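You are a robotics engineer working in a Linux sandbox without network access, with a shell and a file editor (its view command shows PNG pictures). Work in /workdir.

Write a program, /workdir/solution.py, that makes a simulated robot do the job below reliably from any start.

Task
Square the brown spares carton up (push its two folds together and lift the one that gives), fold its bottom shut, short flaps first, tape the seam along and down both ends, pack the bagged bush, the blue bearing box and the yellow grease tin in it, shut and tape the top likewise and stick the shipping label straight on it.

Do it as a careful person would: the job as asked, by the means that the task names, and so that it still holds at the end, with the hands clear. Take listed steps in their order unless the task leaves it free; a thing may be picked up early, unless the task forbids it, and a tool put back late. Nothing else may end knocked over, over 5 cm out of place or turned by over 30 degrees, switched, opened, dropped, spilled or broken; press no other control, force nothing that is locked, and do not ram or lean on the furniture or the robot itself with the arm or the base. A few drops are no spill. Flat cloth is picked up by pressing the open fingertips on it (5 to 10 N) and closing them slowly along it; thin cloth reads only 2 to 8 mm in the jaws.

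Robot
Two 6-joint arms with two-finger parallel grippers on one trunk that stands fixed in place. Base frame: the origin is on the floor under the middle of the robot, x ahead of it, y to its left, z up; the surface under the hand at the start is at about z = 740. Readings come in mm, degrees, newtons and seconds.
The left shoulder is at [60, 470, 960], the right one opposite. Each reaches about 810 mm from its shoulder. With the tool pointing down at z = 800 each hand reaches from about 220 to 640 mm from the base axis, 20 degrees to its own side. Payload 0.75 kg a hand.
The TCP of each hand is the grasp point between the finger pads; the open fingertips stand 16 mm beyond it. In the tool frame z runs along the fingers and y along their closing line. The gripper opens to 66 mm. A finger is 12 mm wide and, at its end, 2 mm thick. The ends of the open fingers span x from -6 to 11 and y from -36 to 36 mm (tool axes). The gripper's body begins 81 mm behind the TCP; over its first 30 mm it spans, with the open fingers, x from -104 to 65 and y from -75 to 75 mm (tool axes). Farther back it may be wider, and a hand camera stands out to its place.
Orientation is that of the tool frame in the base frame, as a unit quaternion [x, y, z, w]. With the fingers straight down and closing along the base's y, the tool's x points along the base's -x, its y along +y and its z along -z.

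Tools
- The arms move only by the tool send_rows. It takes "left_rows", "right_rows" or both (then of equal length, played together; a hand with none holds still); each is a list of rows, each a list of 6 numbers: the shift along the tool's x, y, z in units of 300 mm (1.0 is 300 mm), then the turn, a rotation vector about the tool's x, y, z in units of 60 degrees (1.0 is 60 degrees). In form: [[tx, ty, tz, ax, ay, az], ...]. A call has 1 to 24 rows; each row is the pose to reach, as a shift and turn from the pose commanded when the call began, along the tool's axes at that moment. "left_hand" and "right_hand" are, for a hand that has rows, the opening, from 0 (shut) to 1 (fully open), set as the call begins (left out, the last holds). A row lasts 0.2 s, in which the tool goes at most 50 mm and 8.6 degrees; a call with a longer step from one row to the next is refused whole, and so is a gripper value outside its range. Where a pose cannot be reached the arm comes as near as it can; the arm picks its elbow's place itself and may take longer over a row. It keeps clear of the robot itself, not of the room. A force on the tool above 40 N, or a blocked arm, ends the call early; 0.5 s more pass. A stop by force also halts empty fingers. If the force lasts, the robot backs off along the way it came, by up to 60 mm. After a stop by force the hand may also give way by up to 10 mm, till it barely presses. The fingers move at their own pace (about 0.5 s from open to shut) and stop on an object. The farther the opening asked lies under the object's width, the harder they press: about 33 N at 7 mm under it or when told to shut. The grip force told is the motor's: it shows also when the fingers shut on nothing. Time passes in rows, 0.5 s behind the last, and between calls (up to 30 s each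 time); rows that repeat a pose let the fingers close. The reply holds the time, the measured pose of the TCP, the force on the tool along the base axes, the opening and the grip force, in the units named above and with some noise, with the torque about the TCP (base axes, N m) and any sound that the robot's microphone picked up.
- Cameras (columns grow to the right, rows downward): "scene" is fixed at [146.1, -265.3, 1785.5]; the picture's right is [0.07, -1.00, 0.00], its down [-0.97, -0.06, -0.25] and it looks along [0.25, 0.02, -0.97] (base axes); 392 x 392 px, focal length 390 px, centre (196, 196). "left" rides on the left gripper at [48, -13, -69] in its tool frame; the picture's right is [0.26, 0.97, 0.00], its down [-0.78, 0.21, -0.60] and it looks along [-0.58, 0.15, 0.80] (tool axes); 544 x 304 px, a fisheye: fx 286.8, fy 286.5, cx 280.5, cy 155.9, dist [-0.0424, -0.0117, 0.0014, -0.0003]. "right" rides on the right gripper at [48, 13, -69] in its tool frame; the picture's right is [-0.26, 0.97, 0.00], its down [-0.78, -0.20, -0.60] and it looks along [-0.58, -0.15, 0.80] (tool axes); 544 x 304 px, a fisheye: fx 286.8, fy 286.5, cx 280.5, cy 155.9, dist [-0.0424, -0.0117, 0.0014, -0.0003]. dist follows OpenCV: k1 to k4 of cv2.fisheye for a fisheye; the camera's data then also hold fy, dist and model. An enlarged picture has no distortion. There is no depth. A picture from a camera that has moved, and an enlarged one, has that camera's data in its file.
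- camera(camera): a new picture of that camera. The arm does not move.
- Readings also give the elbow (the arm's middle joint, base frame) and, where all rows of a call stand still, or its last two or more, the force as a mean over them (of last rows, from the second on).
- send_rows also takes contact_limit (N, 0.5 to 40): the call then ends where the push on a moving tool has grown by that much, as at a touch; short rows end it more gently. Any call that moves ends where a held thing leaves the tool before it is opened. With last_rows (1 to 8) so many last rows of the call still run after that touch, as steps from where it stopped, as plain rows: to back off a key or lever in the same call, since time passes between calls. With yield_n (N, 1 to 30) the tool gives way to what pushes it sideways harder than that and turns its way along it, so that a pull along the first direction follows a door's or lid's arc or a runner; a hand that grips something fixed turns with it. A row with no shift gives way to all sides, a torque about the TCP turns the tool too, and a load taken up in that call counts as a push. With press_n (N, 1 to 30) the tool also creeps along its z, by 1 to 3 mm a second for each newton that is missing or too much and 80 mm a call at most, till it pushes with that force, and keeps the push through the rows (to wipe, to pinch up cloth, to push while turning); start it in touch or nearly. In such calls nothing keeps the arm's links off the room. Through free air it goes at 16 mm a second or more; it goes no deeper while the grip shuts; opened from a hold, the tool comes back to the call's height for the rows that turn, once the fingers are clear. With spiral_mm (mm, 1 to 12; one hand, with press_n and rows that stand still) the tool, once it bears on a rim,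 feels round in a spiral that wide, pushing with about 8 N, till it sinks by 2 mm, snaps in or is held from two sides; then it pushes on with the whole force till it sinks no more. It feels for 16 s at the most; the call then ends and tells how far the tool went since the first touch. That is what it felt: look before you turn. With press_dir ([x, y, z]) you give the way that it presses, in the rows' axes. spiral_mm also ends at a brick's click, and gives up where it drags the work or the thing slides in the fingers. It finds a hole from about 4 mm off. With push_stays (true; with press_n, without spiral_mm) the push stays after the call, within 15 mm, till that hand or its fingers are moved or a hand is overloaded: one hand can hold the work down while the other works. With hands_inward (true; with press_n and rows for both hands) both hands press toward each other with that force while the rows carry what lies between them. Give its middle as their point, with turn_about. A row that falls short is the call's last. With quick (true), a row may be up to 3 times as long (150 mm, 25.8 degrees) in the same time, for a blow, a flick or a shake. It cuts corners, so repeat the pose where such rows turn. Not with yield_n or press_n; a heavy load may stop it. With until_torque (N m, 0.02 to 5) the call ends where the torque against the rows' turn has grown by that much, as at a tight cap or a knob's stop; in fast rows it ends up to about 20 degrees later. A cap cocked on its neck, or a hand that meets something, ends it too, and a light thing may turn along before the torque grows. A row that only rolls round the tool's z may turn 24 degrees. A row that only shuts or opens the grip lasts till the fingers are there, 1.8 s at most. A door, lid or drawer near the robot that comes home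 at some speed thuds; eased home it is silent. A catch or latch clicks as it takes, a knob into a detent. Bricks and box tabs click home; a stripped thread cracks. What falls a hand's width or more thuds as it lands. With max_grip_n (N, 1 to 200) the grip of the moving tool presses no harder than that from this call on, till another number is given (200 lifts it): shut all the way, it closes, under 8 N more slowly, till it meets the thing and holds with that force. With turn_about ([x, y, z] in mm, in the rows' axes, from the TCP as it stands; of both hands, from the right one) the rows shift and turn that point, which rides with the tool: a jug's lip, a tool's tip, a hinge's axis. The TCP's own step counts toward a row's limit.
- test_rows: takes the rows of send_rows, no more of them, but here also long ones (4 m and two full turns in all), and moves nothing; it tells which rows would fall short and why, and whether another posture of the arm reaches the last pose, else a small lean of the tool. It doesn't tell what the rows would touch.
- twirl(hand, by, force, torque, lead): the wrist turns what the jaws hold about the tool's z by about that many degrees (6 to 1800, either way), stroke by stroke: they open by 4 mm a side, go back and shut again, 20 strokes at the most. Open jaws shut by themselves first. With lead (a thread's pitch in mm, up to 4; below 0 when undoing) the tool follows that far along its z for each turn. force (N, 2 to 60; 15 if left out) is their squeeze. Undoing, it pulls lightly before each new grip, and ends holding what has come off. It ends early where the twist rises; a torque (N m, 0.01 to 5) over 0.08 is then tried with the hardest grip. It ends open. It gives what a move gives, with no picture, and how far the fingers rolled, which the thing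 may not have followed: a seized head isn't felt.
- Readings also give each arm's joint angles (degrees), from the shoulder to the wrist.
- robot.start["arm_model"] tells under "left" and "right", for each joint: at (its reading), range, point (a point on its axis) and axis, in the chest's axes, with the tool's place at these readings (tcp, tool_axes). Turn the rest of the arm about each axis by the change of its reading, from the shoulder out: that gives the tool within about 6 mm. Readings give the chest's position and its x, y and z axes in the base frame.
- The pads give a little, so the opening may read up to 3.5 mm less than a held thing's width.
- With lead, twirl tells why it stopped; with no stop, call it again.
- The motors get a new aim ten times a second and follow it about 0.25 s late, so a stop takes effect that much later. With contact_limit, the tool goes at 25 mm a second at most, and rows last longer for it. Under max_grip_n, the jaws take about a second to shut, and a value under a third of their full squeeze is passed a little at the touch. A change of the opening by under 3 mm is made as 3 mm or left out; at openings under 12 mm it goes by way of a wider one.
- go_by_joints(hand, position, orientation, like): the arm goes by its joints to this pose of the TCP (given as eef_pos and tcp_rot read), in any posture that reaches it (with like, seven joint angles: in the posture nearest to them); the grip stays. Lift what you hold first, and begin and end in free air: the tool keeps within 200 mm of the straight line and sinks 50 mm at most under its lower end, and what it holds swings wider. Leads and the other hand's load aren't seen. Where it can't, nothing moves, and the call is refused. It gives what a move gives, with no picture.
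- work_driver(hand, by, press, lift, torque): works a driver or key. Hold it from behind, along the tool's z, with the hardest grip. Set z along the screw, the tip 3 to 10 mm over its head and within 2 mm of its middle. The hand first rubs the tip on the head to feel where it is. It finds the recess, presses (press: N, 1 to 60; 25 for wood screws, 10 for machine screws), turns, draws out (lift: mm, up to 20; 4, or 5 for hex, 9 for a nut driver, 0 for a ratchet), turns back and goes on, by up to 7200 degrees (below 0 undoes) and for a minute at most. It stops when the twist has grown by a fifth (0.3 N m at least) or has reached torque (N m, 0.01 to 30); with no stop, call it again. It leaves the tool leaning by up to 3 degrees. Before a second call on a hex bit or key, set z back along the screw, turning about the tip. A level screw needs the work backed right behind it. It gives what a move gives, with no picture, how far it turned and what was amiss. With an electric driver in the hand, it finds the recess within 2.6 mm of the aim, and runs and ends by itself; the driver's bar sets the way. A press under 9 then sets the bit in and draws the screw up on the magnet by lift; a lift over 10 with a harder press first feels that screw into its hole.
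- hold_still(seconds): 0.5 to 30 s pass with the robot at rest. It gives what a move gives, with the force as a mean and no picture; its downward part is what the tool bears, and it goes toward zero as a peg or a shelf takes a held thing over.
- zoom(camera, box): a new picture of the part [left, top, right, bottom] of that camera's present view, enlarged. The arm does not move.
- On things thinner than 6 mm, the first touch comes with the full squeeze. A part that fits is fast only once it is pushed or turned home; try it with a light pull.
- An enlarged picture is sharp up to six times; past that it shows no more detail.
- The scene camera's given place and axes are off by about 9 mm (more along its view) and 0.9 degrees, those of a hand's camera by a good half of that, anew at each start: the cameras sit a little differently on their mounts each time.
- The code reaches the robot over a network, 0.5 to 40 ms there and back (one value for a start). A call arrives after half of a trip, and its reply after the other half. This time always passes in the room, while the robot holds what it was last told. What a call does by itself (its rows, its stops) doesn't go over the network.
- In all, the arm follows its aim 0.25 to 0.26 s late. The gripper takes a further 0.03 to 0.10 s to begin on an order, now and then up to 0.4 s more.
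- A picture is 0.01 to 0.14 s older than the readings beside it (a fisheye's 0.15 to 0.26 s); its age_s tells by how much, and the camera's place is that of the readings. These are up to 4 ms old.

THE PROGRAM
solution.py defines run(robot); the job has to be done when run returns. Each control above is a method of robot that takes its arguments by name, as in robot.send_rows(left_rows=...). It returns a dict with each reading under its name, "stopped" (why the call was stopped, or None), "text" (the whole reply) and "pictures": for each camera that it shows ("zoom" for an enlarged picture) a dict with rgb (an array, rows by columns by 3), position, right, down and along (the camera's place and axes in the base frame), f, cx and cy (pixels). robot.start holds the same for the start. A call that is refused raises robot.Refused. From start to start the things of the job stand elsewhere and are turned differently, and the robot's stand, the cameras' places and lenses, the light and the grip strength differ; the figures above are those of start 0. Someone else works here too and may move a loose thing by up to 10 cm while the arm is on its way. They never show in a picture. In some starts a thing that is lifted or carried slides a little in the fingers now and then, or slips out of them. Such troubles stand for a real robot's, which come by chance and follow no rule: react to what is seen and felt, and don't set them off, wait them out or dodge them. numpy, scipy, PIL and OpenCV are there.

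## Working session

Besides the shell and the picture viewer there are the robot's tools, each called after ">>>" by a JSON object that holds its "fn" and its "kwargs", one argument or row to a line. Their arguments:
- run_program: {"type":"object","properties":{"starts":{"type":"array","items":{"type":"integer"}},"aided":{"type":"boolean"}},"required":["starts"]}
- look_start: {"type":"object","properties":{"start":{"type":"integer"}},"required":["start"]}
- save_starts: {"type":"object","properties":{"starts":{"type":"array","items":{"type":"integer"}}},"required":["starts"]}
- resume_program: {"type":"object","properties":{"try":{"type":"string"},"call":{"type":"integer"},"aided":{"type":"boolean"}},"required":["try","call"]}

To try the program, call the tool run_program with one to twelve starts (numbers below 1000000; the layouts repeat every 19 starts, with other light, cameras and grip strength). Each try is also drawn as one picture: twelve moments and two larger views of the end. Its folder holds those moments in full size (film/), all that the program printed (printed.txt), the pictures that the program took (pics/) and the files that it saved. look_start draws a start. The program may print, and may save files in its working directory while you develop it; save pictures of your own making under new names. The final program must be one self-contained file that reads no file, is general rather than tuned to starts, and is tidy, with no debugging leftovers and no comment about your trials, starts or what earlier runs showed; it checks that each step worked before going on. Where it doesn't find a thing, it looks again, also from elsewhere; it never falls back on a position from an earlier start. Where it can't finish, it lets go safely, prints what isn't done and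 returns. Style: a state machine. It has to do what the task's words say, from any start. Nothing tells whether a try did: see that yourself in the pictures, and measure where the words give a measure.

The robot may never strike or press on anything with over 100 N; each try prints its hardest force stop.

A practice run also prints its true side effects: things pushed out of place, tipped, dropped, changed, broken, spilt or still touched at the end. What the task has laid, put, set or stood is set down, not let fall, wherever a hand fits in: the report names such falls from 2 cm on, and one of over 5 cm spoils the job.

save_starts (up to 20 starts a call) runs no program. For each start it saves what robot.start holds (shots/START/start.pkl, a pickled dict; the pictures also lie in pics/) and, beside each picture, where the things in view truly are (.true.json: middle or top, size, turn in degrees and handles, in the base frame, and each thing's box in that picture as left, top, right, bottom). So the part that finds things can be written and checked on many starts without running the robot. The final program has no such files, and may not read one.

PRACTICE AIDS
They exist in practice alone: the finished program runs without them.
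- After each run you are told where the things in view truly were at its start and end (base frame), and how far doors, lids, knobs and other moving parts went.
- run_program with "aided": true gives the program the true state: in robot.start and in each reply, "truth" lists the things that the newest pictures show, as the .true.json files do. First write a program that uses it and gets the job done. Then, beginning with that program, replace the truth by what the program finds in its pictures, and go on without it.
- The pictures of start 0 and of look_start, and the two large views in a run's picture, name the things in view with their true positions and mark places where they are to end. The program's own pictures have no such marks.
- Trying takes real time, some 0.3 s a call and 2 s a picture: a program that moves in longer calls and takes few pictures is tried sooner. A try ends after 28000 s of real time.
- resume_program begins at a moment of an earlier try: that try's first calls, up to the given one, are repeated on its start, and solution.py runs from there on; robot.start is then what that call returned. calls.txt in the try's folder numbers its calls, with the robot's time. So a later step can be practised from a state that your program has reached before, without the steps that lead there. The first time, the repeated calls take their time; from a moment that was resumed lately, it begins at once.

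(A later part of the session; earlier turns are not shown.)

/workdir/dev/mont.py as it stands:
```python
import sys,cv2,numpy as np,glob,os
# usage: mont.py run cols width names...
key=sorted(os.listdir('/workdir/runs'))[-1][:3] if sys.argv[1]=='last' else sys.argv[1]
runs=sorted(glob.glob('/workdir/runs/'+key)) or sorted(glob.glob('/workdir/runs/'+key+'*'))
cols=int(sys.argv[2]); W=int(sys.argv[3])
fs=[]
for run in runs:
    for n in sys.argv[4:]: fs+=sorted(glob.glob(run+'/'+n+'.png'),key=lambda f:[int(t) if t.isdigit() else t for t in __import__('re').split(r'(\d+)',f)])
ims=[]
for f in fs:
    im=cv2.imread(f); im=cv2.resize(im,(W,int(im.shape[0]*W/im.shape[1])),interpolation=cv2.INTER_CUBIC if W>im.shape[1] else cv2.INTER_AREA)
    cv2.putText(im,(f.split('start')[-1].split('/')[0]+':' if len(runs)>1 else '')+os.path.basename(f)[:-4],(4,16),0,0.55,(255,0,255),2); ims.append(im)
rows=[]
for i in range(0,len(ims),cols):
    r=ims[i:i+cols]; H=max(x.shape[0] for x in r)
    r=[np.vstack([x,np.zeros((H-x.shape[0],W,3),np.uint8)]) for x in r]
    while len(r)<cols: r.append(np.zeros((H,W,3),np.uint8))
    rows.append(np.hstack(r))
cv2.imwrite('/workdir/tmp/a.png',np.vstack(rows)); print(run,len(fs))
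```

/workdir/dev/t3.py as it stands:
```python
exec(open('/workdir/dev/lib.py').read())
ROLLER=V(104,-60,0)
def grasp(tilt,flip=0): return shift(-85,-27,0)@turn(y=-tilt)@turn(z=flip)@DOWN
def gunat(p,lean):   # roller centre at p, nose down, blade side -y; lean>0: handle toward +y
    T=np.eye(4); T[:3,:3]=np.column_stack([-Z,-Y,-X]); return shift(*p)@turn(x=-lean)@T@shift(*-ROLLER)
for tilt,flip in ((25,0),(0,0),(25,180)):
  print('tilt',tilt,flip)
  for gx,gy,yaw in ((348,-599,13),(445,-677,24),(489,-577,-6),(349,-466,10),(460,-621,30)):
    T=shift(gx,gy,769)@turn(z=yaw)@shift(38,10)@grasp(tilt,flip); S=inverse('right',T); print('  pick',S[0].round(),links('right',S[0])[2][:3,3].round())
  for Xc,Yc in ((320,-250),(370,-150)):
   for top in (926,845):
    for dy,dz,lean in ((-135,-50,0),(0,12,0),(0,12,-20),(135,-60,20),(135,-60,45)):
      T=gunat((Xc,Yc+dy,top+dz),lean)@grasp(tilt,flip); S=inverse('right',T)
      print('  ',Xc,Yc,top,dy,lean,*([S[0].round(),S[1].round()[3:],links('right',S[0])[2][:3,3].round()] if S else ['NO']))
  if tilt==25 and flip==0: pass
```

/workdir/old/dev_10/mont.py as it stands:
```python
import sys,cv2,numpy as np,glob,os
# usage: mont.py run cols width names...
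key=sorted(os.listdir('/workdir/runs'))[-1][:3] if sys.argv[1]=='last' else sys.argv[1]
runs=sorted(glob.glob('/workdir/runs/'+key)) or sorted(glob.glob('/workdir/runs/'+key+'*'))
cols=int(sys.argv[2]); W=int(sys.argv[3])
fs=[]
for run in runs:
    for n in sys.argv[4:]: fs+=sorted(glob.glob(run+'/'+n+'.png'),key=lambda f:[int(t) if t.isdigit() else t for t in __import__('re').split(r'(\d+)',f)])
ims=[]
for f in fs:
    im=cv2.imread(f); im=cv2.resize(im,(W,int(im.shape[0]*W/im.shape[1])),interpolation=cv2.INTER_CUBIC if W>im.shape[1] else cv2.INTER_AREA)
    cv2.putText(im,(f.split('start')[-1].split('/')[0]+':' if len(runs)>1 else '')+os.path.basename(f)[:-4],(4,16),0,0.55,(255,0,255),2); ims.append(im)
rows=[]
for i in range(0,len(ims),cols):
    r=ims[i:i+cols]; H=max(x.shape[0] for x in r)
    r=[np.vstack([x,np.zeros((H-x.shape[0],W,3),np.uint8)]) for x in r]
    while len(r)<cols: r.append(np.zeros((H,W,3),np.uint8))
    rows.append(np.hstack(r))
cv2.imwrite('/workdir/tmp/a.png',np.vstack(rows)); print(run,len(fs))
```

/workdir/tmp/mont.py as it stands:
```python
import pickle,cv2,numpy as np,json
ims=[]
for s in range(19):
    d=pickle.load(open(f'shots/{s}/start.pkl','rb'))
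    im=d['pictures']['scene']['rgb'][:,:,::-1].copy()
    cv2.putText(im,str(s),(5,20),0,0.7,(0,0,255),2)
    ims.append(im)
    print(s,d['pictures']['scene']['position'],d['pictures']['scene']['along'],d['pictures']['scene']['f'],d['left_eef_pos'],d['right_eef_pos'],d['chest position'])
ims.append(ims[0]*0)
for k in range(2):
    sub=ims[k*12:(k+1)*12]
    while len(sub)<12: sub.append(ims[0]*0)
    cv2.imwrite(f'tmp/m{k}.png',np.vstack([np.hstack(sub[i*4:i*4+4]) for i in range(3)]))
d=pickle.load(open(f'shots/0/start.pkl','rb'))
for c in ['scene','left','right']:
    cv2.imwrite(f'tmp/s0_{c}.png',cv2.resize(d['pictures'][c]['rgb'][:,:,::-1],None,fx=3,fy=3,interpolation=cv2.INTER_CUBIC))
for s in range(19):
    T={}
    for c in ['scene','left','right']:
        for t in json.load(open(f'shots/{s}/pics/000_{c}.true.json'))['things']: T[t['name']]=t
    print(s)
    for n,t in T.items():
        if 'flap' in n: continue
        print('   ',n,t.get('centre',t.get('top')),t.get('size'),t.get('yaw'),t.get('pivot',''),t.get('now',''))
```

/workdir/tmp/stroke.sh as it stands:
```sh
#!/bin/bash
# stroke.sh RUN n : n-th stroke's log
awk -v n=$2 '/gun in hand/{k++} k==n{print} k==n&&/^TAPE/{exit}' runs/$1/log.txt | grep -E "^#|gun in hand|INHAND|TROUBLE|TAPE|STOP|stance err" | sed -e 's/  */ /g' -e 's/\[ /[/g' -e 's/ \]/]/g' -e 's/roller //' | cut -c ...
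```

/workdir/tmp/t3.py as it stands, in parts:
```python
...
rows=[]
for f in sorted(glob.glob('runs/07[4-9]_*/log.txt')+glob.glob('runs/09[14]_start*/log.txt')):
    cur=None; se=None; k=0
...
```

```bash
cd /workdir; python3 dev/mont.py 098_start34 4 380 seam280 seam378 seam479 seam754 wall381 wall384 wall482 wall485 seam1177 wall1081 wall1180 wall1183; tmp/stroke.sh 098_start34 1 | cut -c1-110; sed -i "s#glob.glob('runs/07\[4-9\]_\*/log.txt')+glob.glob('runs/09\[14\]_start\*/log.txt')#glob.glob('runs/09[48]_start*/log.txt')#" tmp/t3.py; python3 tmp/t3.py | grep "^098"
```

```text
/workdir/runs/098_start34 12
 gun in hand: [-1.1 -0.8 -15.1] [1.2 -0.8 0.6 0.4 5. 0.3]
 INHAND mid [2.5 4.3 1.9] handle [2.6 3.2 1.] roller~ [2.3 5.9 3.4] w 21.9 21.7
# 231 [-165.7 -57. -50.] [0. 0.] [0. -164.5 -55.7] w 21.9 felt -0.4 L [1. 94. 205.]
# 232 [-141.7 -57. -50.] [0. 0.] [1. -139.5 -57.7] w 21.9 felt -0.4 L [1. 94. 205.]
# 233 [-135.7 -57. -50.] [6. 0.] [0.4 -133.7 -56.3] w 21.9 felt 4.3 L [1. 94. 205.]
# 234 [-135.7 -57. -50.] [7.3 0.] [1.1 -133.1 -54.8] w 21.9 felt 5.0 L [1. 94. 205.]
# 235 [-135.7 -40. -50.] [7.3 0.] [1.6 -126.8 -38.2] w 22.7 felt 4.7 L [1. 94. 205.]
# 236 [-135.7 -23. -50.] [7.3 0.] [-0.4 -125. -20.3] w 23.0 felt 4.0 L [1. 94. 205.]
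# 237 [-135.7 -7. -50.] [7.3 0.] [-0.4 -125.1 -4.] w 23.0 felt 4.4 L [1. 94. 205.]
# 240 [-106.3 19. 10.] [0. 0.] [2.8 -104.8 22.3] w 21.9 felt -0.0 L [1. 94. 205.]
# 241 [-106.3 14. 10.] [1. -9.] [-0.3 -103.5 13.5] w 21.9 felt 0.5 L [1. 94. 205.]
# 242 [-75. 13.5 14.] [0. -9.] [-2.2 -77.1 12.5] w 21.9 felt 1.2 L [1. 94. 205.]
# 243 [-30. 12.5 17.] [0. -9.] [1.7 -35.8 11.5] w 21.9 felt 2.7 L [1. 94. 205.]
# 244 [10. 11.5 18.] [0. -9.] [1.5 5.3 11.3] w 21.9 felt -2.8 L [1. 94. 205.]
# 249 [50. 10.3 20.] [0. -9.] [2.8 45.3 10.1] w 21.9 felt -2.9 L [69. 95. 205.]
# 250 [90. 10.1 22.] [0. -9.] [1.9 84.9 9.3] w 21.9 felt -3.4 L [69. 95. 205.]
# 251 [126.7 9.3 22.] [0. -9.] [3.4 119. 9.9] w 21.9 felt -3.5 L [69. 95. 205.]
# 252 [126.7 14. 26.] [0. 0.] [2. 128.5 14.9] w 21.9 felt 0.0 L [69. 95. 204.]
# 254 [141.4 -17. 71.] [0. 0.] [0.7 142.1 -13.] w 21.9 felt -0.6 L [70. 95. 204.]
# 255 [133.4 -17. 71.] [-6. 0.] [-0.4 133.3 -17.8] w 22.7 felt 3.4 L [70. 95. 204.]
# 256 [133.4 -17. 71.] [-8.4 0.] [1.7 125. -18.4] w 23.2 felt 3.7 L [70. 95. 204.]
# 257 [133.4 -31. 71.] [-8.4 0.] [2. 123.8 -25.1] w 23.2 felt 3.5 L [70. 95. 204.]
# 258 [133.4 -45. 71.] [-8.4 0.] [1.3 123.2 -38.8] w 23.2 felt 3.4 L [70. 95. 204.]
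# 259 [133.4 -57. 71.] [-8.4 0.] [1.2 123.1 -49.5] w 23.2 felt 2.5 L [70. 95. 204.]
# 261 [142.7 -52. 22.] [-3. 0.] [2.4 135.6 -48.9] w 23.2 felt -0.1 L [70. 95. 204.]
# 262 [160.7 -52. 45.] [0. 0.] [0.4 163. -50.4] w 23.2 felt -0.2 L [70. 95. 204.]
# 263 [166.7 50. 30.] [0. 0.] [0.4 169. 48.5] w 23.2 felt -0.7 L [71. 95. 204.]
# 264 [-190.7 45. 0.] [0. 0.] [3.6 -190. 45.1] w 23.0 felt 0.3 L [71. 96. 205.]
#272 down r p [382 -597 761] e [1.6 0.8 3.2] F [-1 1 1] w 21.9 q [-35 24 141 112 27 29]
 stance err [-2.1 1. 0.]
TAPE [0. 0. 0.]
098_start38   2 piv   5.4 ih -17.0 se -1.0 | R x -17.5 f 5.3   0 | T -15.7   1 | L x -19.2 f 5.3/5.5 p 6.0 l59   0
098_start34   6 piv   4.7 ih  -0.4 se -1.4 | R x  -8.2 f 5.0  63 | T  -4.6   0 | L x  -6.0 f 3.7/5.0 p 7.9 l59  54
098_start41   1 piv   2.6 ih -10.8 se  1.3 | R x  -8.1 f 5.3 100 | T  -8.7 100 | L x -10.2 f 5.2/5.5 p 6.0 l71 100
098_start52   2 piv   2.5 ih  -5.8 se -2.0 | R x  -5.1 f 6.2 100 | T  -4.5 100 | L x  -9.6 f 4.9/5.2 p 6.0 l59  90
098_start34   1 piv   5.0 ih  -3.4 se -2.2 | R x  -4.8 f 4.0   0 | T  -4.1   0 | L x  -4.0 f 2.5/3.3 p 8.4 l71   0
098_start34   3 piv   4.0 ih  -2.8 se -1.9 | R x  -4.7 f 4.2 100 | T -10.2 100 | L x -12.9 f 4.3/5.0 p 7.6 l71 100
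098_start44   2 piv   0.9 ih  -2.6 se -1.0 | R x  -3.7 f 5.2 100 | T  -0.5 100 | L x  -4.1 f 5.2/5.6 p 6.2 l59 100
098_start42   2 piv   4.1 ih   0.5 se -3.5 | R x  -3.6 f 6.1 100 | T  -0.8 100 | L x  -3.0 f 4.1/5.2 p 7.0 l67  90
098_start52   1 piv   0.6 ih  -2.8 se -1.1 | R x  -3.4 f 5.1 100 | T  -2.6 100 | L x  -3.6 f 5.1/5.9 p 6.0 l71 100
098_start34   4 piv   2.3 ih  -0.1 se -1.4 | R x  -3.4 f 4.9  18 | T   0.8   0 | L x   0.2 f 4.5/4.7 p 8.3 l59   0
098_start34   7 piv   2.3 ih   0.7 se -1.1 | R x  -1.1 f 5.1 100 | T   1.6   0 | L x   1.8 f 4.0/4.1 p 8.5 l59  54
098_start47   1 piv  -0.9 ih  -6.5 se  3.8 | R x  -0.9 f 4.9 100 | T  -0.3 100 | L x  -2.9 f 5.0/5.2 p 9.4 l71 100
098_start38   1 piv  -2.3 ih  -0.7 se -1.3 | R x  -0.5 f 5.0 100 | T  -2.8 100 | L x  -3.6 f 4.6/5.2 p 9.4 l71 100
098_start47   2 piv  -0.7 ih  -7.2 se  3.9 | R x  -0.1 f 4.9 100 | T  -1.4 100 | L x -10.0 f 5.4/5.5 p 6.0 l63 100
098_start34   2 piv   5.3 ih  -3.0 se -2.5 | R x   0.2 f 4.3  72 | T   0.1   0 | L x   1.3 f 4.0/4.9 p 8.5 l71  54
098_start55   1 piv   1.8 ih  -7.3 se  6.8 | R x   0.4 f 5.0 100 | T   0.6 100 | L x   0.8 f 4.2/4.4 p 7.4 l71 100
098_start41   2 piv  -1.7 ih  -1.2 se  1.8 | R x   0.6 f 5.7 100 | T   2.0 100 | L x  -0.5 f 4.8/5.0 p 6.9 l67 100
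098_start44   1 piv  -1.9 ih   1.3 se -1.0 | R x   0.8 f 5.4 100 | T   2.1 100 | L x   0.7 f 4.8/5.1 p 8.5 l71 100
098_start34   5 piv   4.2 ih  -2.8 se -1.2 | R x   0.9 f 5.2  63 | T   3.1   0 | L x   3.3 f 4.0/4.2 p 8.5 l59  54
098_start50   1 piv  10.8 ih   4.0 se -2.3 | R x   3.3 f 4.0 100 | T   3.7 100 | L x   3.9 f 5.0/5.2 p 7.5 l59 100
098_start38   3 piv  -0.3 ih  -3.7 se -1.1 | R x   4.0 f 5.4 100 | T   3.2 100 | L x  -2.4 f 3.6/4.3 p 7.9 l67 100
098_start42   1 piv   1.0 ih   6.7 se -2.5 | R x   4.9 f 5.3 100 | T   5.7 100 | L x   4.7 f 4.2/5.0 p 9.0 l71 100
098_start34   8 piv   7.9 ih  -0.2 se -1.2 | R x   6.6 f 4.8 100 | T   8.7   0 | L x   9.9 f 3.6/4.0 p 8.5 l59 100
```

View /workdir/tmp/a.png

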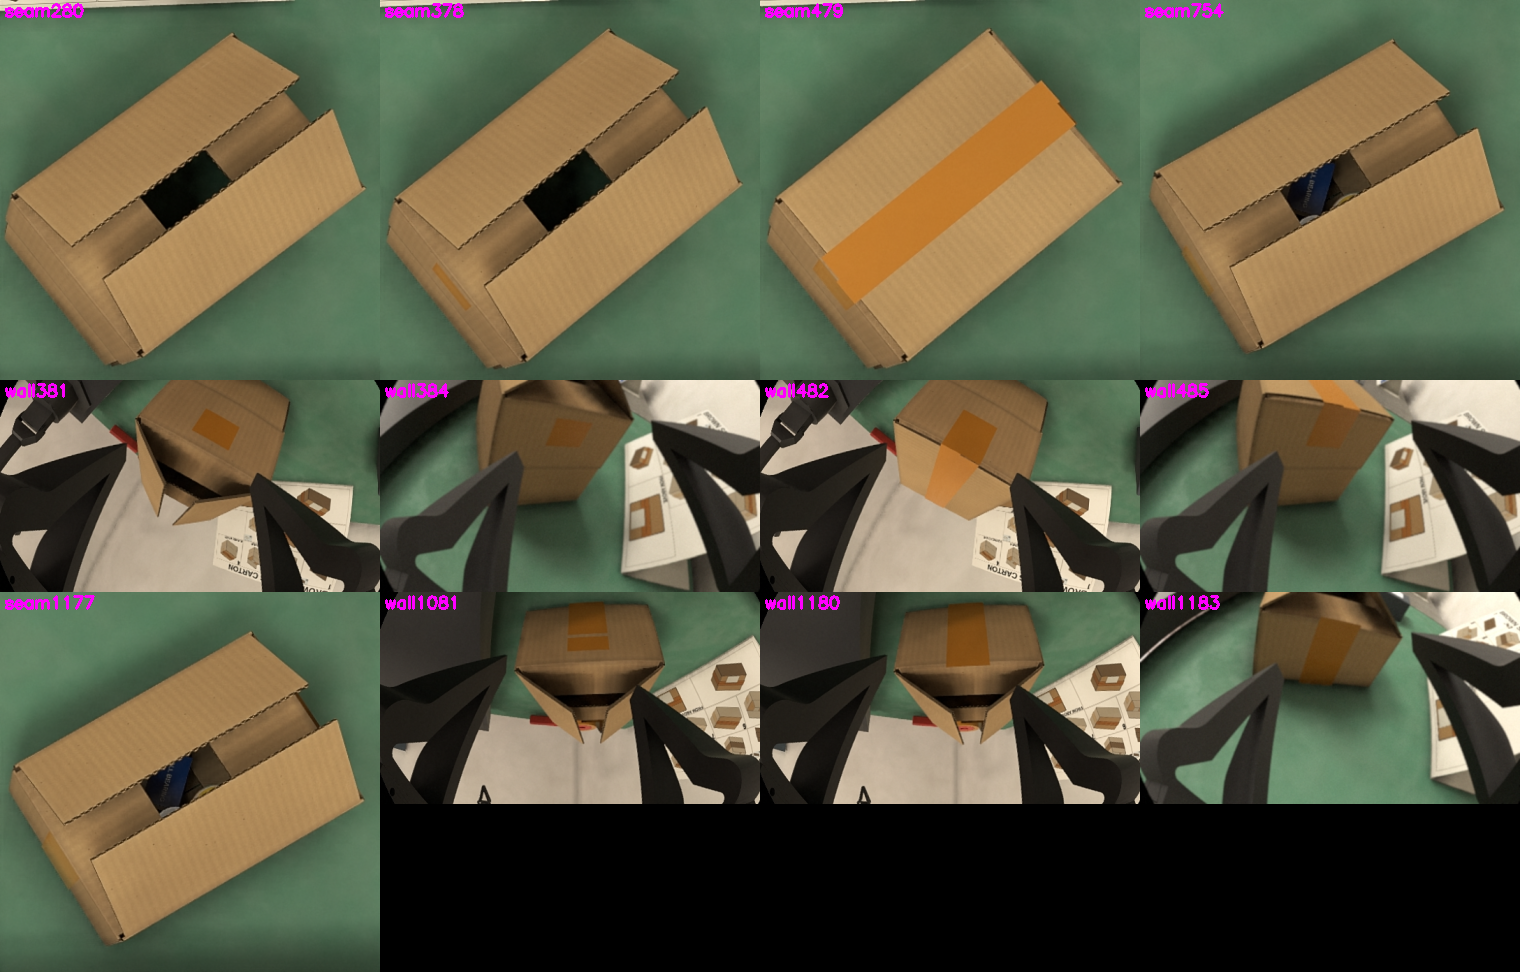

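```bash
cd /workdir; ls; wc -l dev/p*.py; cat dev/p8_tool.py
```

```text
__pycache__
dev
old
pics
runs
shots
solution.py
start0
tmp
    94 dev/p1_geo.py
   271 dev/p2_arm.py
   222 dev/p3_see.py
   177 dev/p4_plan.py
   127 dev/p5_cal.py
   235 dev/p6_find.py
   468 dev/p7_act.py
   450 dev/p8_tool.py
   609 dev/p9_job.py
  2653 total


# ---------------------------------------------------------------- the tape gun

ROLLER, ROLLER_RADIUS, NOSE, GUN_WEIGHT = V(104, -60, 0), 12.0, V(118, -42, -27), 5.0
GUN = V([0, 0, 0, 56], [90, -48, 0, 30], [-110, -27, 0, 18], [-172, -27, 0, 18])  # the gun as balls
HANDLE = (19.5, 24.5)  # what the jaws read on its handle
HANDLE_END, HANGING = V(-140, -27, 0), 262.0  # where it is taken to hang in the jaws, and how far it hangs down from there
WALL = END + ROLLER_RADIUS  # from the carton's middle to the roller on an end wall
TAIL = 57.0  # how far the tape runs down each end
# The steeper the gun points at a wall, the less it pries the jaws open. Under 59 degrees, its blade meets the last wall first.
FIRST_LEAN, LAST_LEANS = -50.0, (71, 67, 63, 59)
STRIPS = (2.5, 7.5, -2.5, 2.5, 11.0)  # how far beyond the seam the roller is led for the first strip, and for those that mend it
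GUN_REACH = 572.0  # with the wrist farther out, the shoulder cannot lift the gun


def gun_blocks(gun):
    return [block(gun @ shift(x, y), *size) for x, y, size in
            ((0, 0, (108, 58)), (80, -42, (76, 62, 54)), (-120, -27, (140, 24, 30)))]


def gun_grip(tilt, flip, depth):
    return shift(-72, -27, -depth) @ turn(y=-tilt) @ DOWN @ turn(z=flip)


GRIP = gun_grip(35, 180, 11)  # the hand's pose on the gun while it tapes


def gun_at(y, z, lean):
    """The gun on its roller in a stance's frame, ready to roll to the left."""
    return shift(0, y, z) @ turn(x=-lean) @ facing((0, 0, 0), -X, -Y) @ shift(*-ROLLER)


def gun_push(gun, grip, force=NO_PUSH):
    """What the hand exerts to bear the gun and to press its roller with this force."""
    hand = (gun @ grip)[:3, 3]
    torque = np.cross(apply(gun, ROLLER) - hand, force) + np.cross(apply(gun, V(-12, -10, 0)) - hand, GUN_WEIGHT * Z)
    return np.r_[force + GUN_WEIGHT * Z, torque / 1000]


def stroke_way(stance, top, lean, grip=GRIP):
    """The hand's way along the seam and back in outline, where the gun leans so on the last wall."""
    points = [(-WALL - 55, 45, 0), (-WALL - 30, -TAIL, FIRST_LEAN), (-WALL, -TAIL, FIRST_LEAN), (-WALL, 5, FIRST_LEAN), (-WALL, 14, -30),
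              (-124, 19, 0), (-115, 15, 10), (10, 12, 18), (121, 12, 22), (WALL + 6, 8, lean), (WALL + 6, -TAIL, lean),
              (WALL, -TAIL, 22), (WALL + 24, -TAIL, 45), (WALL + 30, 50, 30), (0, 70, 15), (-WALL - 55, 45, 0)]
    return [stance @ gun_at(y, top + z, tilt) @ grip for y, z, tilt in points]


def spare_reach(arm, way):
    """How much farther out the wrist could bear the gun than it has to on this way."""
    return GUN_REACH - max(norm((apply(T, -WRIST * Z) - SHOULDER['right'] - arm.base)[:2]) for T in way)


def gun_approach(gun, grip=GRIP):
    return [shift(z=130) @ gun @ grip, shift(z=30) @ gun @ grip @ shift(z=-30), gun @ grip]


def gun_tilting(gun):
    """The hand's way as it tilts the lying gun up, bearing on its nose; lifted flat, the gun would swivel in the jaws."""
    return [shift(z=-sink) @ gun @ shift(*NOSE) @ turn(y=pitch) @ shift(*-NOSE) @ GRIP for pitch, sink in ((17, 3), (34, 6), (50, 8))]


def gun_transit(gun, end, x, y, z, steeper):
    """The hand's way from above the tilted gun to the pose end; it swings round over x and y while the gun hangs nose down."""
    lifted = shift(z=36) @ gun_tilting(gun)[-1]
    swing = (bearing(end[:3, 1]) - bearing(lifted[:3, 1])) % 360
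    turns = [turn(z=swing * t) @ shift(*-lifted[:3, 3]) @ lifted @ turn(y=-steeper) for t in np.linspace(0, 1, 5)]
    return [lifted] + [shift(x, y, z) @ T for T in turns] + [end]


def plan_gun(arm, gun, stance, top, table, blocks, spare):
    """The lean on the last wall and the transit that suit the stroke best, and the joints above the gun; None if nothing does."""
    def daring(x, y, z, steeper):
        """The gun is best carried low, steeply hanging and well within the table's right edge."""
        return z / 4 + 4 * (25 - steeper) + max(0, table[:, 1].min() + 240 - y) / 2

    def transit(via):
        return gun_transit(gun, stroke_way(stance, top, 0)[0], *via)

    def workable(lean):
        way = stroke_way(stance, top, lean)
        return (spare_reach(arm, way) > (spare if lean == LAST_LEANS[-1] else 12)
                and rate(arm, way, blocks, 22, follow(arm, transit(via), tilted)[-1])[1] is not None)

    taking = gun_approach(gun) + gun_tilting(gun)
    starts = [(q, follow(arm, taking, q)[-1]) for q in arm.postures(taking[0]) if rate(arm, taking, blocks, 45, q)[1] is not None]
    if not starts or gap(hand_hull(gun @ GRIP, 45), [TRUNK]) < 8:
        return None
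    arm.load, obstacles = carried(inv(GRIP), GUN), blocks + [carton_block(stance, top + 20)]
    vias = list(itertools.product((360, 420), (-500, -550, -600), (960, 1030), (0, 12, 25)))
    cost, via, above, tilted = min(((rate(arm, transit(via), obstacles, 22, tilted)[0] + daring(*via), via, above, tilted)
                                    for above, tilted in starts for via in vias), key=lambda entry: entry[0])
    lean = cost < np.inf and next(filter(workable, LAST_LEANS), None)
    arm.load = NO_LOAD
    say('   gun', lean, via, round(min(cost - 240, 999)), above.round())  # DEV
    return (lean, via, above) if lean else None


def handy_gun_places(gun, table, blocks, sweep):
    """Places for the gun, clear of the blocks and the sweep, where the hand has room to take it for taping; the nearest first."""
    places = [level(x, y, GUN_LEVEL, 10) for x in range(420, 541, 20) for y in range(-740, -559, 20)]
    places = [T for T in places if gap(hand_hull(T @ GRIP, 45), [TRUNK]) > 15 and gap(carried(T, GUN), blocks) > 20
              and inside(table, carried(T, GUN)).min() > 25 and gap(sweep, gun_blocks(T)) > ELBOW_ROOM + 15]
    return sorted(places, key=lambda T: norm(T[:2, 3] - gun[:2, 3]))


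def close_on_handle(rig, way):
    """From above the gun, close the right hand on its handle; no deeper than the table lets the fingertips go."""
    rig.move({'right': way[1]}, grip={'right': 45})
    rig.settle(['right'])
    rig.move({'right': shift(z=4) @ way[2]}, step=10, push={'right': -2 * Z})
    if rig.force('right')[2] < 11:
        rig.move({'right': way[2]})
    if rig.force('right')[2] > 18:
        rig.move({'right': shift(z=3) @ rig.aim('right')})
    show(rig, 'at', ['right'])  # DEV
    rig.grip({'right': 0}, 6)
    expect(HANDLE[0] < rig.width('right') < HANDLE[1], "the jaws missed the tape gun's handle")


def grasp_gun(rig, gun, grip=GRIP):
    close_on_handle(rig, gun_approach(gun, grip))
    rig.arm['right'].load = carried(inv(grip), GUN)


def lower(rig, hand, pose, heights, **options):
    """Lower the hand toward the pose, step by step, until its load rests on something; returns the height that is left."""
    for z in heights:
        rig.move({hand: shift(z=z) @ pose}, step=6, **options)
        lag = rig.pose(hand)[2, 3] - rig.aim(hand)[2, 3]
        if lag > 6 and rig.force(hand)[2] > 6:
            break
    return z + lag


def release_gun(rig, gun, grip=GRIP):
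    """From above its place, lay the gun down and let go."""
    way = gun_approach(gun, grip)
    rig.move({'right': shift(z=60) @ way[2]}, step=25, swing=5, push={'right': gun_push(gun, grip)})
    height = lower(rig, 'right', way[2], (42, 28, 14, 0))
    show(rig, 'down', ['right'])  # DEV
    rig.move({'right': shift(z=height) @ way[2]}, push={'right': NO_PUSH})
    rig.arm['right'].load = NO_LOAD
    rig.move({'right': [rig.aim('right')] * 3 + [shift(z=height) @ T for T in way[1::-1]]}, step=20, grip={'right': 45})


def shift_gun(rig, gun, goal, blocks):
    """Lift the flat gun a little, with a hand that stands more upright, and lay it down at the goal; it turns early or late."""
    def places(late):
        spot, facing_as = (goal, gun) if late else (gun, goal)
        return [shift(z=35) @ T for T in (gun, level(*apply(spot, GUN_MIDDLE), heading(facing_as)) @ shift(*-GUN_MIDDLE), goal)]

    def make(tilt, flip, late):
        grip = gun_grip(tilt, flip, 6)
        return gun_approach(gun, grip) + [T @ grip for T in places(late)] + gun_approach(goal, grip)[::-1]

    crowded = [np.mean([max(0, 20 - gap(carried(T, GUN), [TRUNK, *blocks])) for T in dense(places(late))]) for late in (0, 1)]
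    (tilt, flip, late), q = choose(rig.arm['right'], make, itertools.product((20, 10, 0), (180, 0), (0, 1)), blocks, 45,
                                   lambda tilt, flip, late: 10 * crowded[late] + 10 * (flip == 0))
    grip = gun_grip(tilt, flip, 6)
    travel(rig, 'right', q, blocks + gun_blocks(gun))
    grasp_gun(rig, gun, grip)
    for T, step in zip(places(late), (8, 25, 25)):
        rig.move({'right': T @ grip}, step=step, swing=5, push={'right': gun_push(T, grip)})
    release_gun(rig, goal, grip)


def tip_gun(rig, gun, table, blocks):
    """Take the gun that stands on its edge by the handle and tip it over: onto its plate, unless there is no room on that side."""
    x, y, z = apply(gun, HANDLE_END)

    def make(side, tilt, flip):
        hand = turn(z=heading(gun)) @ turn(y=-tilt) @ DOWN @ turn(z=flip)
        tipped = shift(x, y, z + 28) @ turn(*45 * np.cross(Z, side * gun[:3, 2])) @ hand
        return gun_approach(shift(x, y, z + 6), hand) + gun_approach(tipped, np.eye(4))[::-1]

    def dislike(side, tilt, _):
        fallen = carried(shift(*70 * side * gun[:3, 2]) @ gun, GUN)
        return 40 * (side > 0) + 3 * max(0, abs(tilt - 5) - 25) + 5 * max(0, -min(gap(fallen, blocks), inside(table, fallen[0]) - 30))

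    option, q = choose(rig.arm['right'], make, itertools.product((-1, 1), range(-45, 46, 15), (180, 0)), blocks, 55, dislike)
    way = make(*option)
    travel(rig, 'right', q, blocks + gun_blocks(gun))
    rig.move({'right': way[1:3]}, step=15, grip={'right': 60})
    rig.grip({'right': 0}, 5)
    rig.move({'right': way[3]}, swing=4)
    swung(rig)  # DEV
    rig.move({'right': way[3:4] * 3 + way[4:]}, step=15, grip={'right': 55})


def swing_gun(rig, gun, goal, blocks):
    """Lift the gun that lies on its back by its handle's end till it hangs, and lay it down the other way; it swivels in the jaws."""
    def hand(gun, ahead, height, tilt, flip):
        return level(*apply(gun, HANDLE_END)[:2], TABLE + height, heading(gun)) @ shift(ahead) @ turn(y=-tilt) @ DOWN @ turn(z=flip)

    def make(tilt, flip, back):
        taking = gun_approach(hand(gun, 0, 21, tilt, flip), np.eye(4))
        lifting = [hand(gun, *point, flip) for point in ((40, 110, tilt), (130, 250, 20), (150, 330, 25), (150, 330, 0))]
        laying = [hand(goal, HANGING * (1 - cos(a)) + back, HANGING * sin(a) + 42 * cos(a), min(a, 30), flip + 180) for a in range(90, -1, -15)]
        turning = [hand(goal, ahead + back, 330, lean, flip + 180) for ahead, lean in ((150, 0), (HANGING, 30))]
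        return taking + lifting + turning + laying + gun_approach(laying[-1], np.eye(4))[1::-1]

    options = itertools.product((25, 0, -20, -35), (180, 0), (0, 50, -50, -100))
    option, q = choose(rig.arm['right'], make, options, blocks, 45, lambda tilt, _, back: abs(back) + 40 * (tilt < -20))
    way = make(*option)
    travel(rig, 'right', q, blocks + gun_blocks(gun))
    close_on_handle(rig, way)
    rig.move({'right': way[3:9]}, step=20, swing=5, push={'right': GUN_WEIGHT * Z})
    rig.move({'right': way[9:-2]}, step=12, push={'right': NO_PUSH})
    swung(rig)  # DEV
    rig.move({'right': [rig.aim('right')] * 3 + way[-2:]}, step=20, grip={'right': 45})


def corner_hold(stance, top, lift=0.0):
    """The left hand on the far flap's corner, out of the gun's way."""
    head = V(sin(40), cos(40), 0)
    return stance @ tips_at(V(58, 85, top + 3 + lift), -head * sin(58) - Z * cos(58), V(head[1], -head[0], 0))


class Stroke:
    """The gun's roller, led over a carton by its y, its height over the top and the gun's lean."""

    def __init__(self, rig, stance, top, grip, beside):
        self.rig, self.stance, self.top, self.grip, self.beside = rig, stance, top, grip, shift(beside)
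        self.width = rig.width('right')

    def go(self, points, force=(0, 0), step=4):
        guns = [self.stance @ self.beside @ gun_at(y, self.top + z, lean) for y, z, lean in points]
        push = gun_push(guns[-1], self.grip, self.stance[:3, :3] @ V(0, *force))
        self.rig.move({'right': [gun @ self.grip for gun in guns]}, step=step, swing=5, push={'right': push})
        say('#', self.rig.robot.n, V(*points[-1]), V(*force), 'roller', self.roller(), 'w', self.rig.width('right'), 'felt %.1f' % self.felt(np.sign(points[-1][0])), 'L', apply(inv(self.stance), self.rig.pose('left')[:3, 3]).round())  # DEV

    def roller(self):
        return apply(inv(self.stance) @ self.rig.pose('right') @ inv(self.grip), ROLLER) - self.top * Z

    def felt(self, side):
        """The roller's push on an end wall, from the twist in the wrist."""
        tool = self.rig.pose('right')
        free, pressing = (gun_push(tool @ inv(self.grip), self.grip, -side * force * self.stance[:3, 1])[3:] @ tool[:3, 2]
                          for force in (0, 1))
        return (-V(*self.rig.reading['right_torque']) @ tool[:3, 2] - free) / (pressing - free)

    def on_wall(self, side, y, heights, lean):
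        """Roll along an end wall, hard enough for the tape to stick but not to pry the jaws open; returns the wall's y."""
        push, wall, farthest = 6.0, None, side * y - 25
        for z in heights:
            for _ in range(6):
                self.go([(y, z, lean)] * 2, (-side * push, 0))
                felt, (_, reached, height) = self.felt(side), self.roller()
                if wall and side * (wall - reached) > 10 and height > -4:
                    return wall  # it has rolled over the edge
                expect(abs(height - z) < 14, "the gun is caught on the carton's edge")
                if felt < 2 and side * y > farthest:
                    y -= side * 5
                    continue
                expect(wall or felt >= 2, "the roller does not meet the carton's end")
                wall = wall or reached + side * felt
                if felt > 4.9 or push > 11 or push > 7 and self.rig.width('right') > self.width + 0.5:
                    break
                push += min(1.2 * (5.4 - felt), 2.5)
        expect(wall, "the roller does not meet the carton's end")
        return wall

    def over_edge(self, y, lean):
        """Bring the roller down beside the last wall, farther out for as long as the edge holds the gun up; returns the wall's y."""
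        for y in y + V(0, 7, 14):
            self.go([(y + 2, 12, 45), (y + 8, 8, lean), (y + 8, -17, lean)])
            if self.roller()[2] < -10 and self.felt(1) > -1.7:
                return y
        raise Trouble("the gun is caught on the carton's edge")

    def on_top(self, *points):
        """Roll along the top to each y and lean, always at the height at which the roller bears; hop over what holds it up."""
        for y, lean in points:
            for _ in range(3):
                self.go([(y, np.clip(self.roller()[2], 2, 22), lean)], (0, -9), 8)
                _, held, height = self.roller()
                if y - held < 18:
                    break
                self.go([(held, height + 12, lean), (held + 12, height + 12, lean)])
                self.go([(held + 12, height + 2, lean)] * 2, (1, -9))
            else:
                raise Trouble('the roller is stuck on the seam')

    def run(self, lean):
        """Tape up the right end, along the seam and down the left end, and cut; the left hand holds the carton."""
        rig, stance, top = self.rig, self.stance, self.top
        rig.stay(['left'], push={'left': -16 * Z})
        expect(abs(rig.pose('left')[2, 3] - rig.aim('left')[2, 3]) < 12, 'the long flaps do not lie flat')
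        self.go([(-WALL - 30, -TAIL, FIRST_LEAN)], step=15)
        self.go([(-WALL - 6, -TAIL, FIRST_LEAN)], step=6)
        off = np.clip(self.on_wall(-1, -WALL, (-TAIL, -40, -23, -7), FIRST_LEAN) + WALL, -8, 8)
        self.go([(off - WALL, 5, FIRST_LEAN), (off - WALL, 14, -30), (off - 124, 19, 0), (off - 104, 19, 10)])
        self.go([(off - 104, 14, 10)] * 3, (1, -9))
        self.on_top((-75, 14), (-30, 17), (10, 18))
        rig.move({'left': shift(*stance[:3, :3] @ V(0, 5, 25)) @ rig.aim('left')}, step=10, push={'left': NO_PUSH})
        rig.move({'left': [corner_hold(stance, top, 30), corner_hold(stance, top, 8)]}, step=20, swing=3, grip={'left': 20})
        rig.move({'left': corner_hold(stance, top)}, step=5)
        rig.stay(['left'], push={'left': -16 * Z})
        self.on_top((50, 20), (90, 22), (off + 129, 22))
        self.go([(off + 129, 14, 26)])
        wall = self.on_wall(1, self.over_edge(off + WALL, lean), (-17, -31, -45, -TAIL), lean)
        self.go([(wall + 2, -TAIL, 37), (wall + 6, 5 - TAIL, 22)], (-3, 0))
        self.go([(wall + 24, 5 - TAIL, 45)], step=5)
        self.go([(wall + 30, -20, 45), (wall + 30, 50, 30)], step=8)
        self.go([(0, 70, 15), (-WALL - 55, 45, 0)], step=25)


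# ---------------------------------------------------------------- the things to pack

PACKING_LEAN = 28


def item_block(name, pose, slack=0):
    width, height = V(*ITEMS[name]) - V(2 * slack, slack)
    return block(pose @ shift(z=height / 2), *[width] * (1 + (name == BOX)), height)


def item_grip(name, turned, lean):
    height = ITEMS[name][1]
    tips = height / 3
    return turn(z=turned) @ shift(z=(height + tips) / 2) @ turn(y=-lean) @ DOWN @ shift(-3, 0, (height - tips) / 2 - 16)


def in_carton(pose):
    return pose[2, 3] > TABLE + 1


def item_way(hand, name, pose, grip, looking):
    """The hand's way down to a thing at this pose; it begins clear of the carton, or where the camera sees the thing."""
    T = pose @ grip
    if in_carton(pose):
        return [shift(z=2 * OPEN_END - 30) @ T, shift(z=30) @ T, T]
    return [aimed(hand, T, pose[:3, 3], 215) if looking else shift(z=90) @ T, shift(z=35) @ T, T]


def plan_carry(arm, name, source, target, blocks):
    """The cost of the least awkward grips on a thing at its old and its new place; these, each with the joints above it, or None."""
    def judged(pose, grip, looking):
        """Near its trunk, the robot holds a hand back by the joints' readings."""
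        way, opening = item_way(arm.hand, name, pose, grip, looking), 66 if looking else ITEMS[name][0] + 8
        cost, q = rate(arm, way, blocks, opening)
        if q is None or min(gap(hand_hull(forward(arm.hand, p), opening), [TRUNK]) for p in follow(arm, way, q)) < 8:
            return np.inf, None, grip
        return cost + 100 * sum(norm(local(T, way[2])) < 25 for T in arm.failed), q, grip

    def rated(pose, lean, step, looking):
        return min((judged(pose, item_grip(name, turned, lean), looking) for turned in range(0, 360, step)), key=lambda entry: entry[0])

    best = np.inf, None
    for lean in (PACKING_LEAN,) if in_carton(target) else (0, 15, 30, 45):
        pick = rated(source, lean, 90 if name == BOX else 30, True)
        put = pick[1] is not None and rated(target, lean, 360 if in_carton(target) else 90 if name == BOX else 30, False)
        if put and pick[0] + put[0] < best[0]:
            best = pick[0] + put[0], (pick[:0:-1], put[:0:-1])
    say('CARRY', arm.hand, name, round(min(best[0], 999)), *[w[1].round() for w in best[1] or []])  # DEV
    return best


def grasp_item(rig, hand, name, way):
    rig.arm[hand].failed.append(way[2])
    rig.move({hand: way[1]}, step=25)
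    rig.settle([hand])
    rig.move({hand: way[2]}, step=10)
    show(rig, 'at', [hand])  # DEV
    expect(rig.pose(hand)[2, 3] - way[2][2, 3] < 9, f'the fingers came down on the {name}')
    rig.grip({hand: 0}, 5)
    expect(any(-8 < rig.width(hand) - size < 6 for size in ITEMS[name]), f'the jaws missed the {name}')
    rig.arm[hand].load = V([0, 0, 10, 36])
    rig.move({hand: way[1::-1]}, step=20)
    rig.arm[hand].failed.pop()


def release_item(rig, hand, name, way):
    rig.move({hand: shift(z=15) @ way[1]}, step=20)
    rig.settle([hand], 3, 1)
    height = lower(rig, hand, way[2], (24, 10, -3))
    show(rig, 'down', [hand])  # DEV
    expect(rig.width(hand) > 12, f'the {name} has slipped out of the jaws')
    rig.arm[hand].load = NO_LOAD
    rig.move({hand: [shift(z=max(height, -3)) @ way[2]] * 4}, grip={hand: rig.width(hand) + 10})
    rig.move({hand: [shift(z=15) @ way[1], way[0]]}, step=20)


# ---------------------------------------------------------------- the label

PINCH = -45.0  # where the jaws take the label's free end


def feeder_blocks(label):
    """The feeder, and the label as low as its free end may be brushed down."""
    return [block(label @ shift(26, 0, -FEEDER_HEIGHT / 2), 118, 120, FEEDER_HEIGHT), block(label @ shift(z=-8), *LABEL, 4)]


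def label_spot(stance, across):
    """The label's pose on the shut carton, beside the seam."""
    return stance @ shift(across, 0, LOW) @ turn(z=-90)


def label_pinch(label, x, z, flip, aside, pitch):
    """The fingertips at x and z from the label's pinched spot, one over the other; they bend the label, but do not twist it."""
    return label @ shift(PINCH + x, 0, z) @ turn(y=pitch) @ turn(z=aside) @ tips_at(V(0, 0, 0), X, flip * Z)


def peeling_way(label, *hold):
    return [label_pinch(label, x, z, *hold) for x, z in ((-32, 70), (-32, 0), (0, 0), (-15, 25), (-65, 80), (-65, 170))]


def laying_way(label, *hold):
    return [label_pinch(label, x, z, *hold, pitch) for x, z, pitch in
            ((25, 110, 25), (25, 60, 25), (15, 35, 25), (8, 12, 27), (8, 17, 27), (-25, 17, 27), (-85, 80, 27))]


def plan_label(arm, label, stance, blocks):
    """The cost, the hold, the place across the seam and the first joints of the least awkward way to bring the label to the carton."""
    def make(flip, aside, pitch, across):
        return peeling_way(label, flip, aside, pitch) + laying_way(label_spot(stance, across), flip, aside)[:2]

    options = itertools.product((1, -1), (0, -12, -24, -36), (25, 37, 49), (41, -41))
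    return best_of(arm, make, options, blocks + [carton_block(stance, LOW)], 28, lambda flip, aside, pitch, across: (pitch - 25) ** 2 / 8 - aside)


def hanging_label(spot):
    """The label's pose in the jaws, at the start of its laying."""
    return spot @ shift(PINCH + 25, 0, 110) @ turn(y=39) @ shift(-PINCH)


def peel_label(rig, way):
    rig.move({'left': way[1]}, step=20, grip={'left': 28})
    rig.settle(['left'])
    rig.move({'left': way[2]}, step=8)
    with suppress(Trouble):  # a label that shifts between the shutting jaws counts as a lost load
        rig.grip({'left': 0}, 5)
    rig.move({'left': way[3]}, step=6, grip={'left': 0})
    rig.move({'left': way[4]}, step=10)
    rig.move({'left': way[5]}, step=25)


def dab_at(label, x, z, lean, flip):
    """The right fingertips over a line across the label."""
    return label @ tips_at(V(x, 0, z + 5 * sin(lean)), V(-sin(lean), 0, -cos(lean)), flip * Y)


def dab(rig, label, x, *hold):
    """Press the label down with the right fingertips, and keep them there."""
    if rig.arm['right'].push.any():
        rig.move({'right': shift(z=15) @ rig.aim('right')}, step=8, push={'right': NO_PUSH})
    rig.move({'right': dab_at(label, x, 16, *hold)}, step=20)
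    rig.move({'right': dab_at(label, x, 0, *hold)}, step=6)
    rig.stay(['right'], push={'right': -8 * Z})
```

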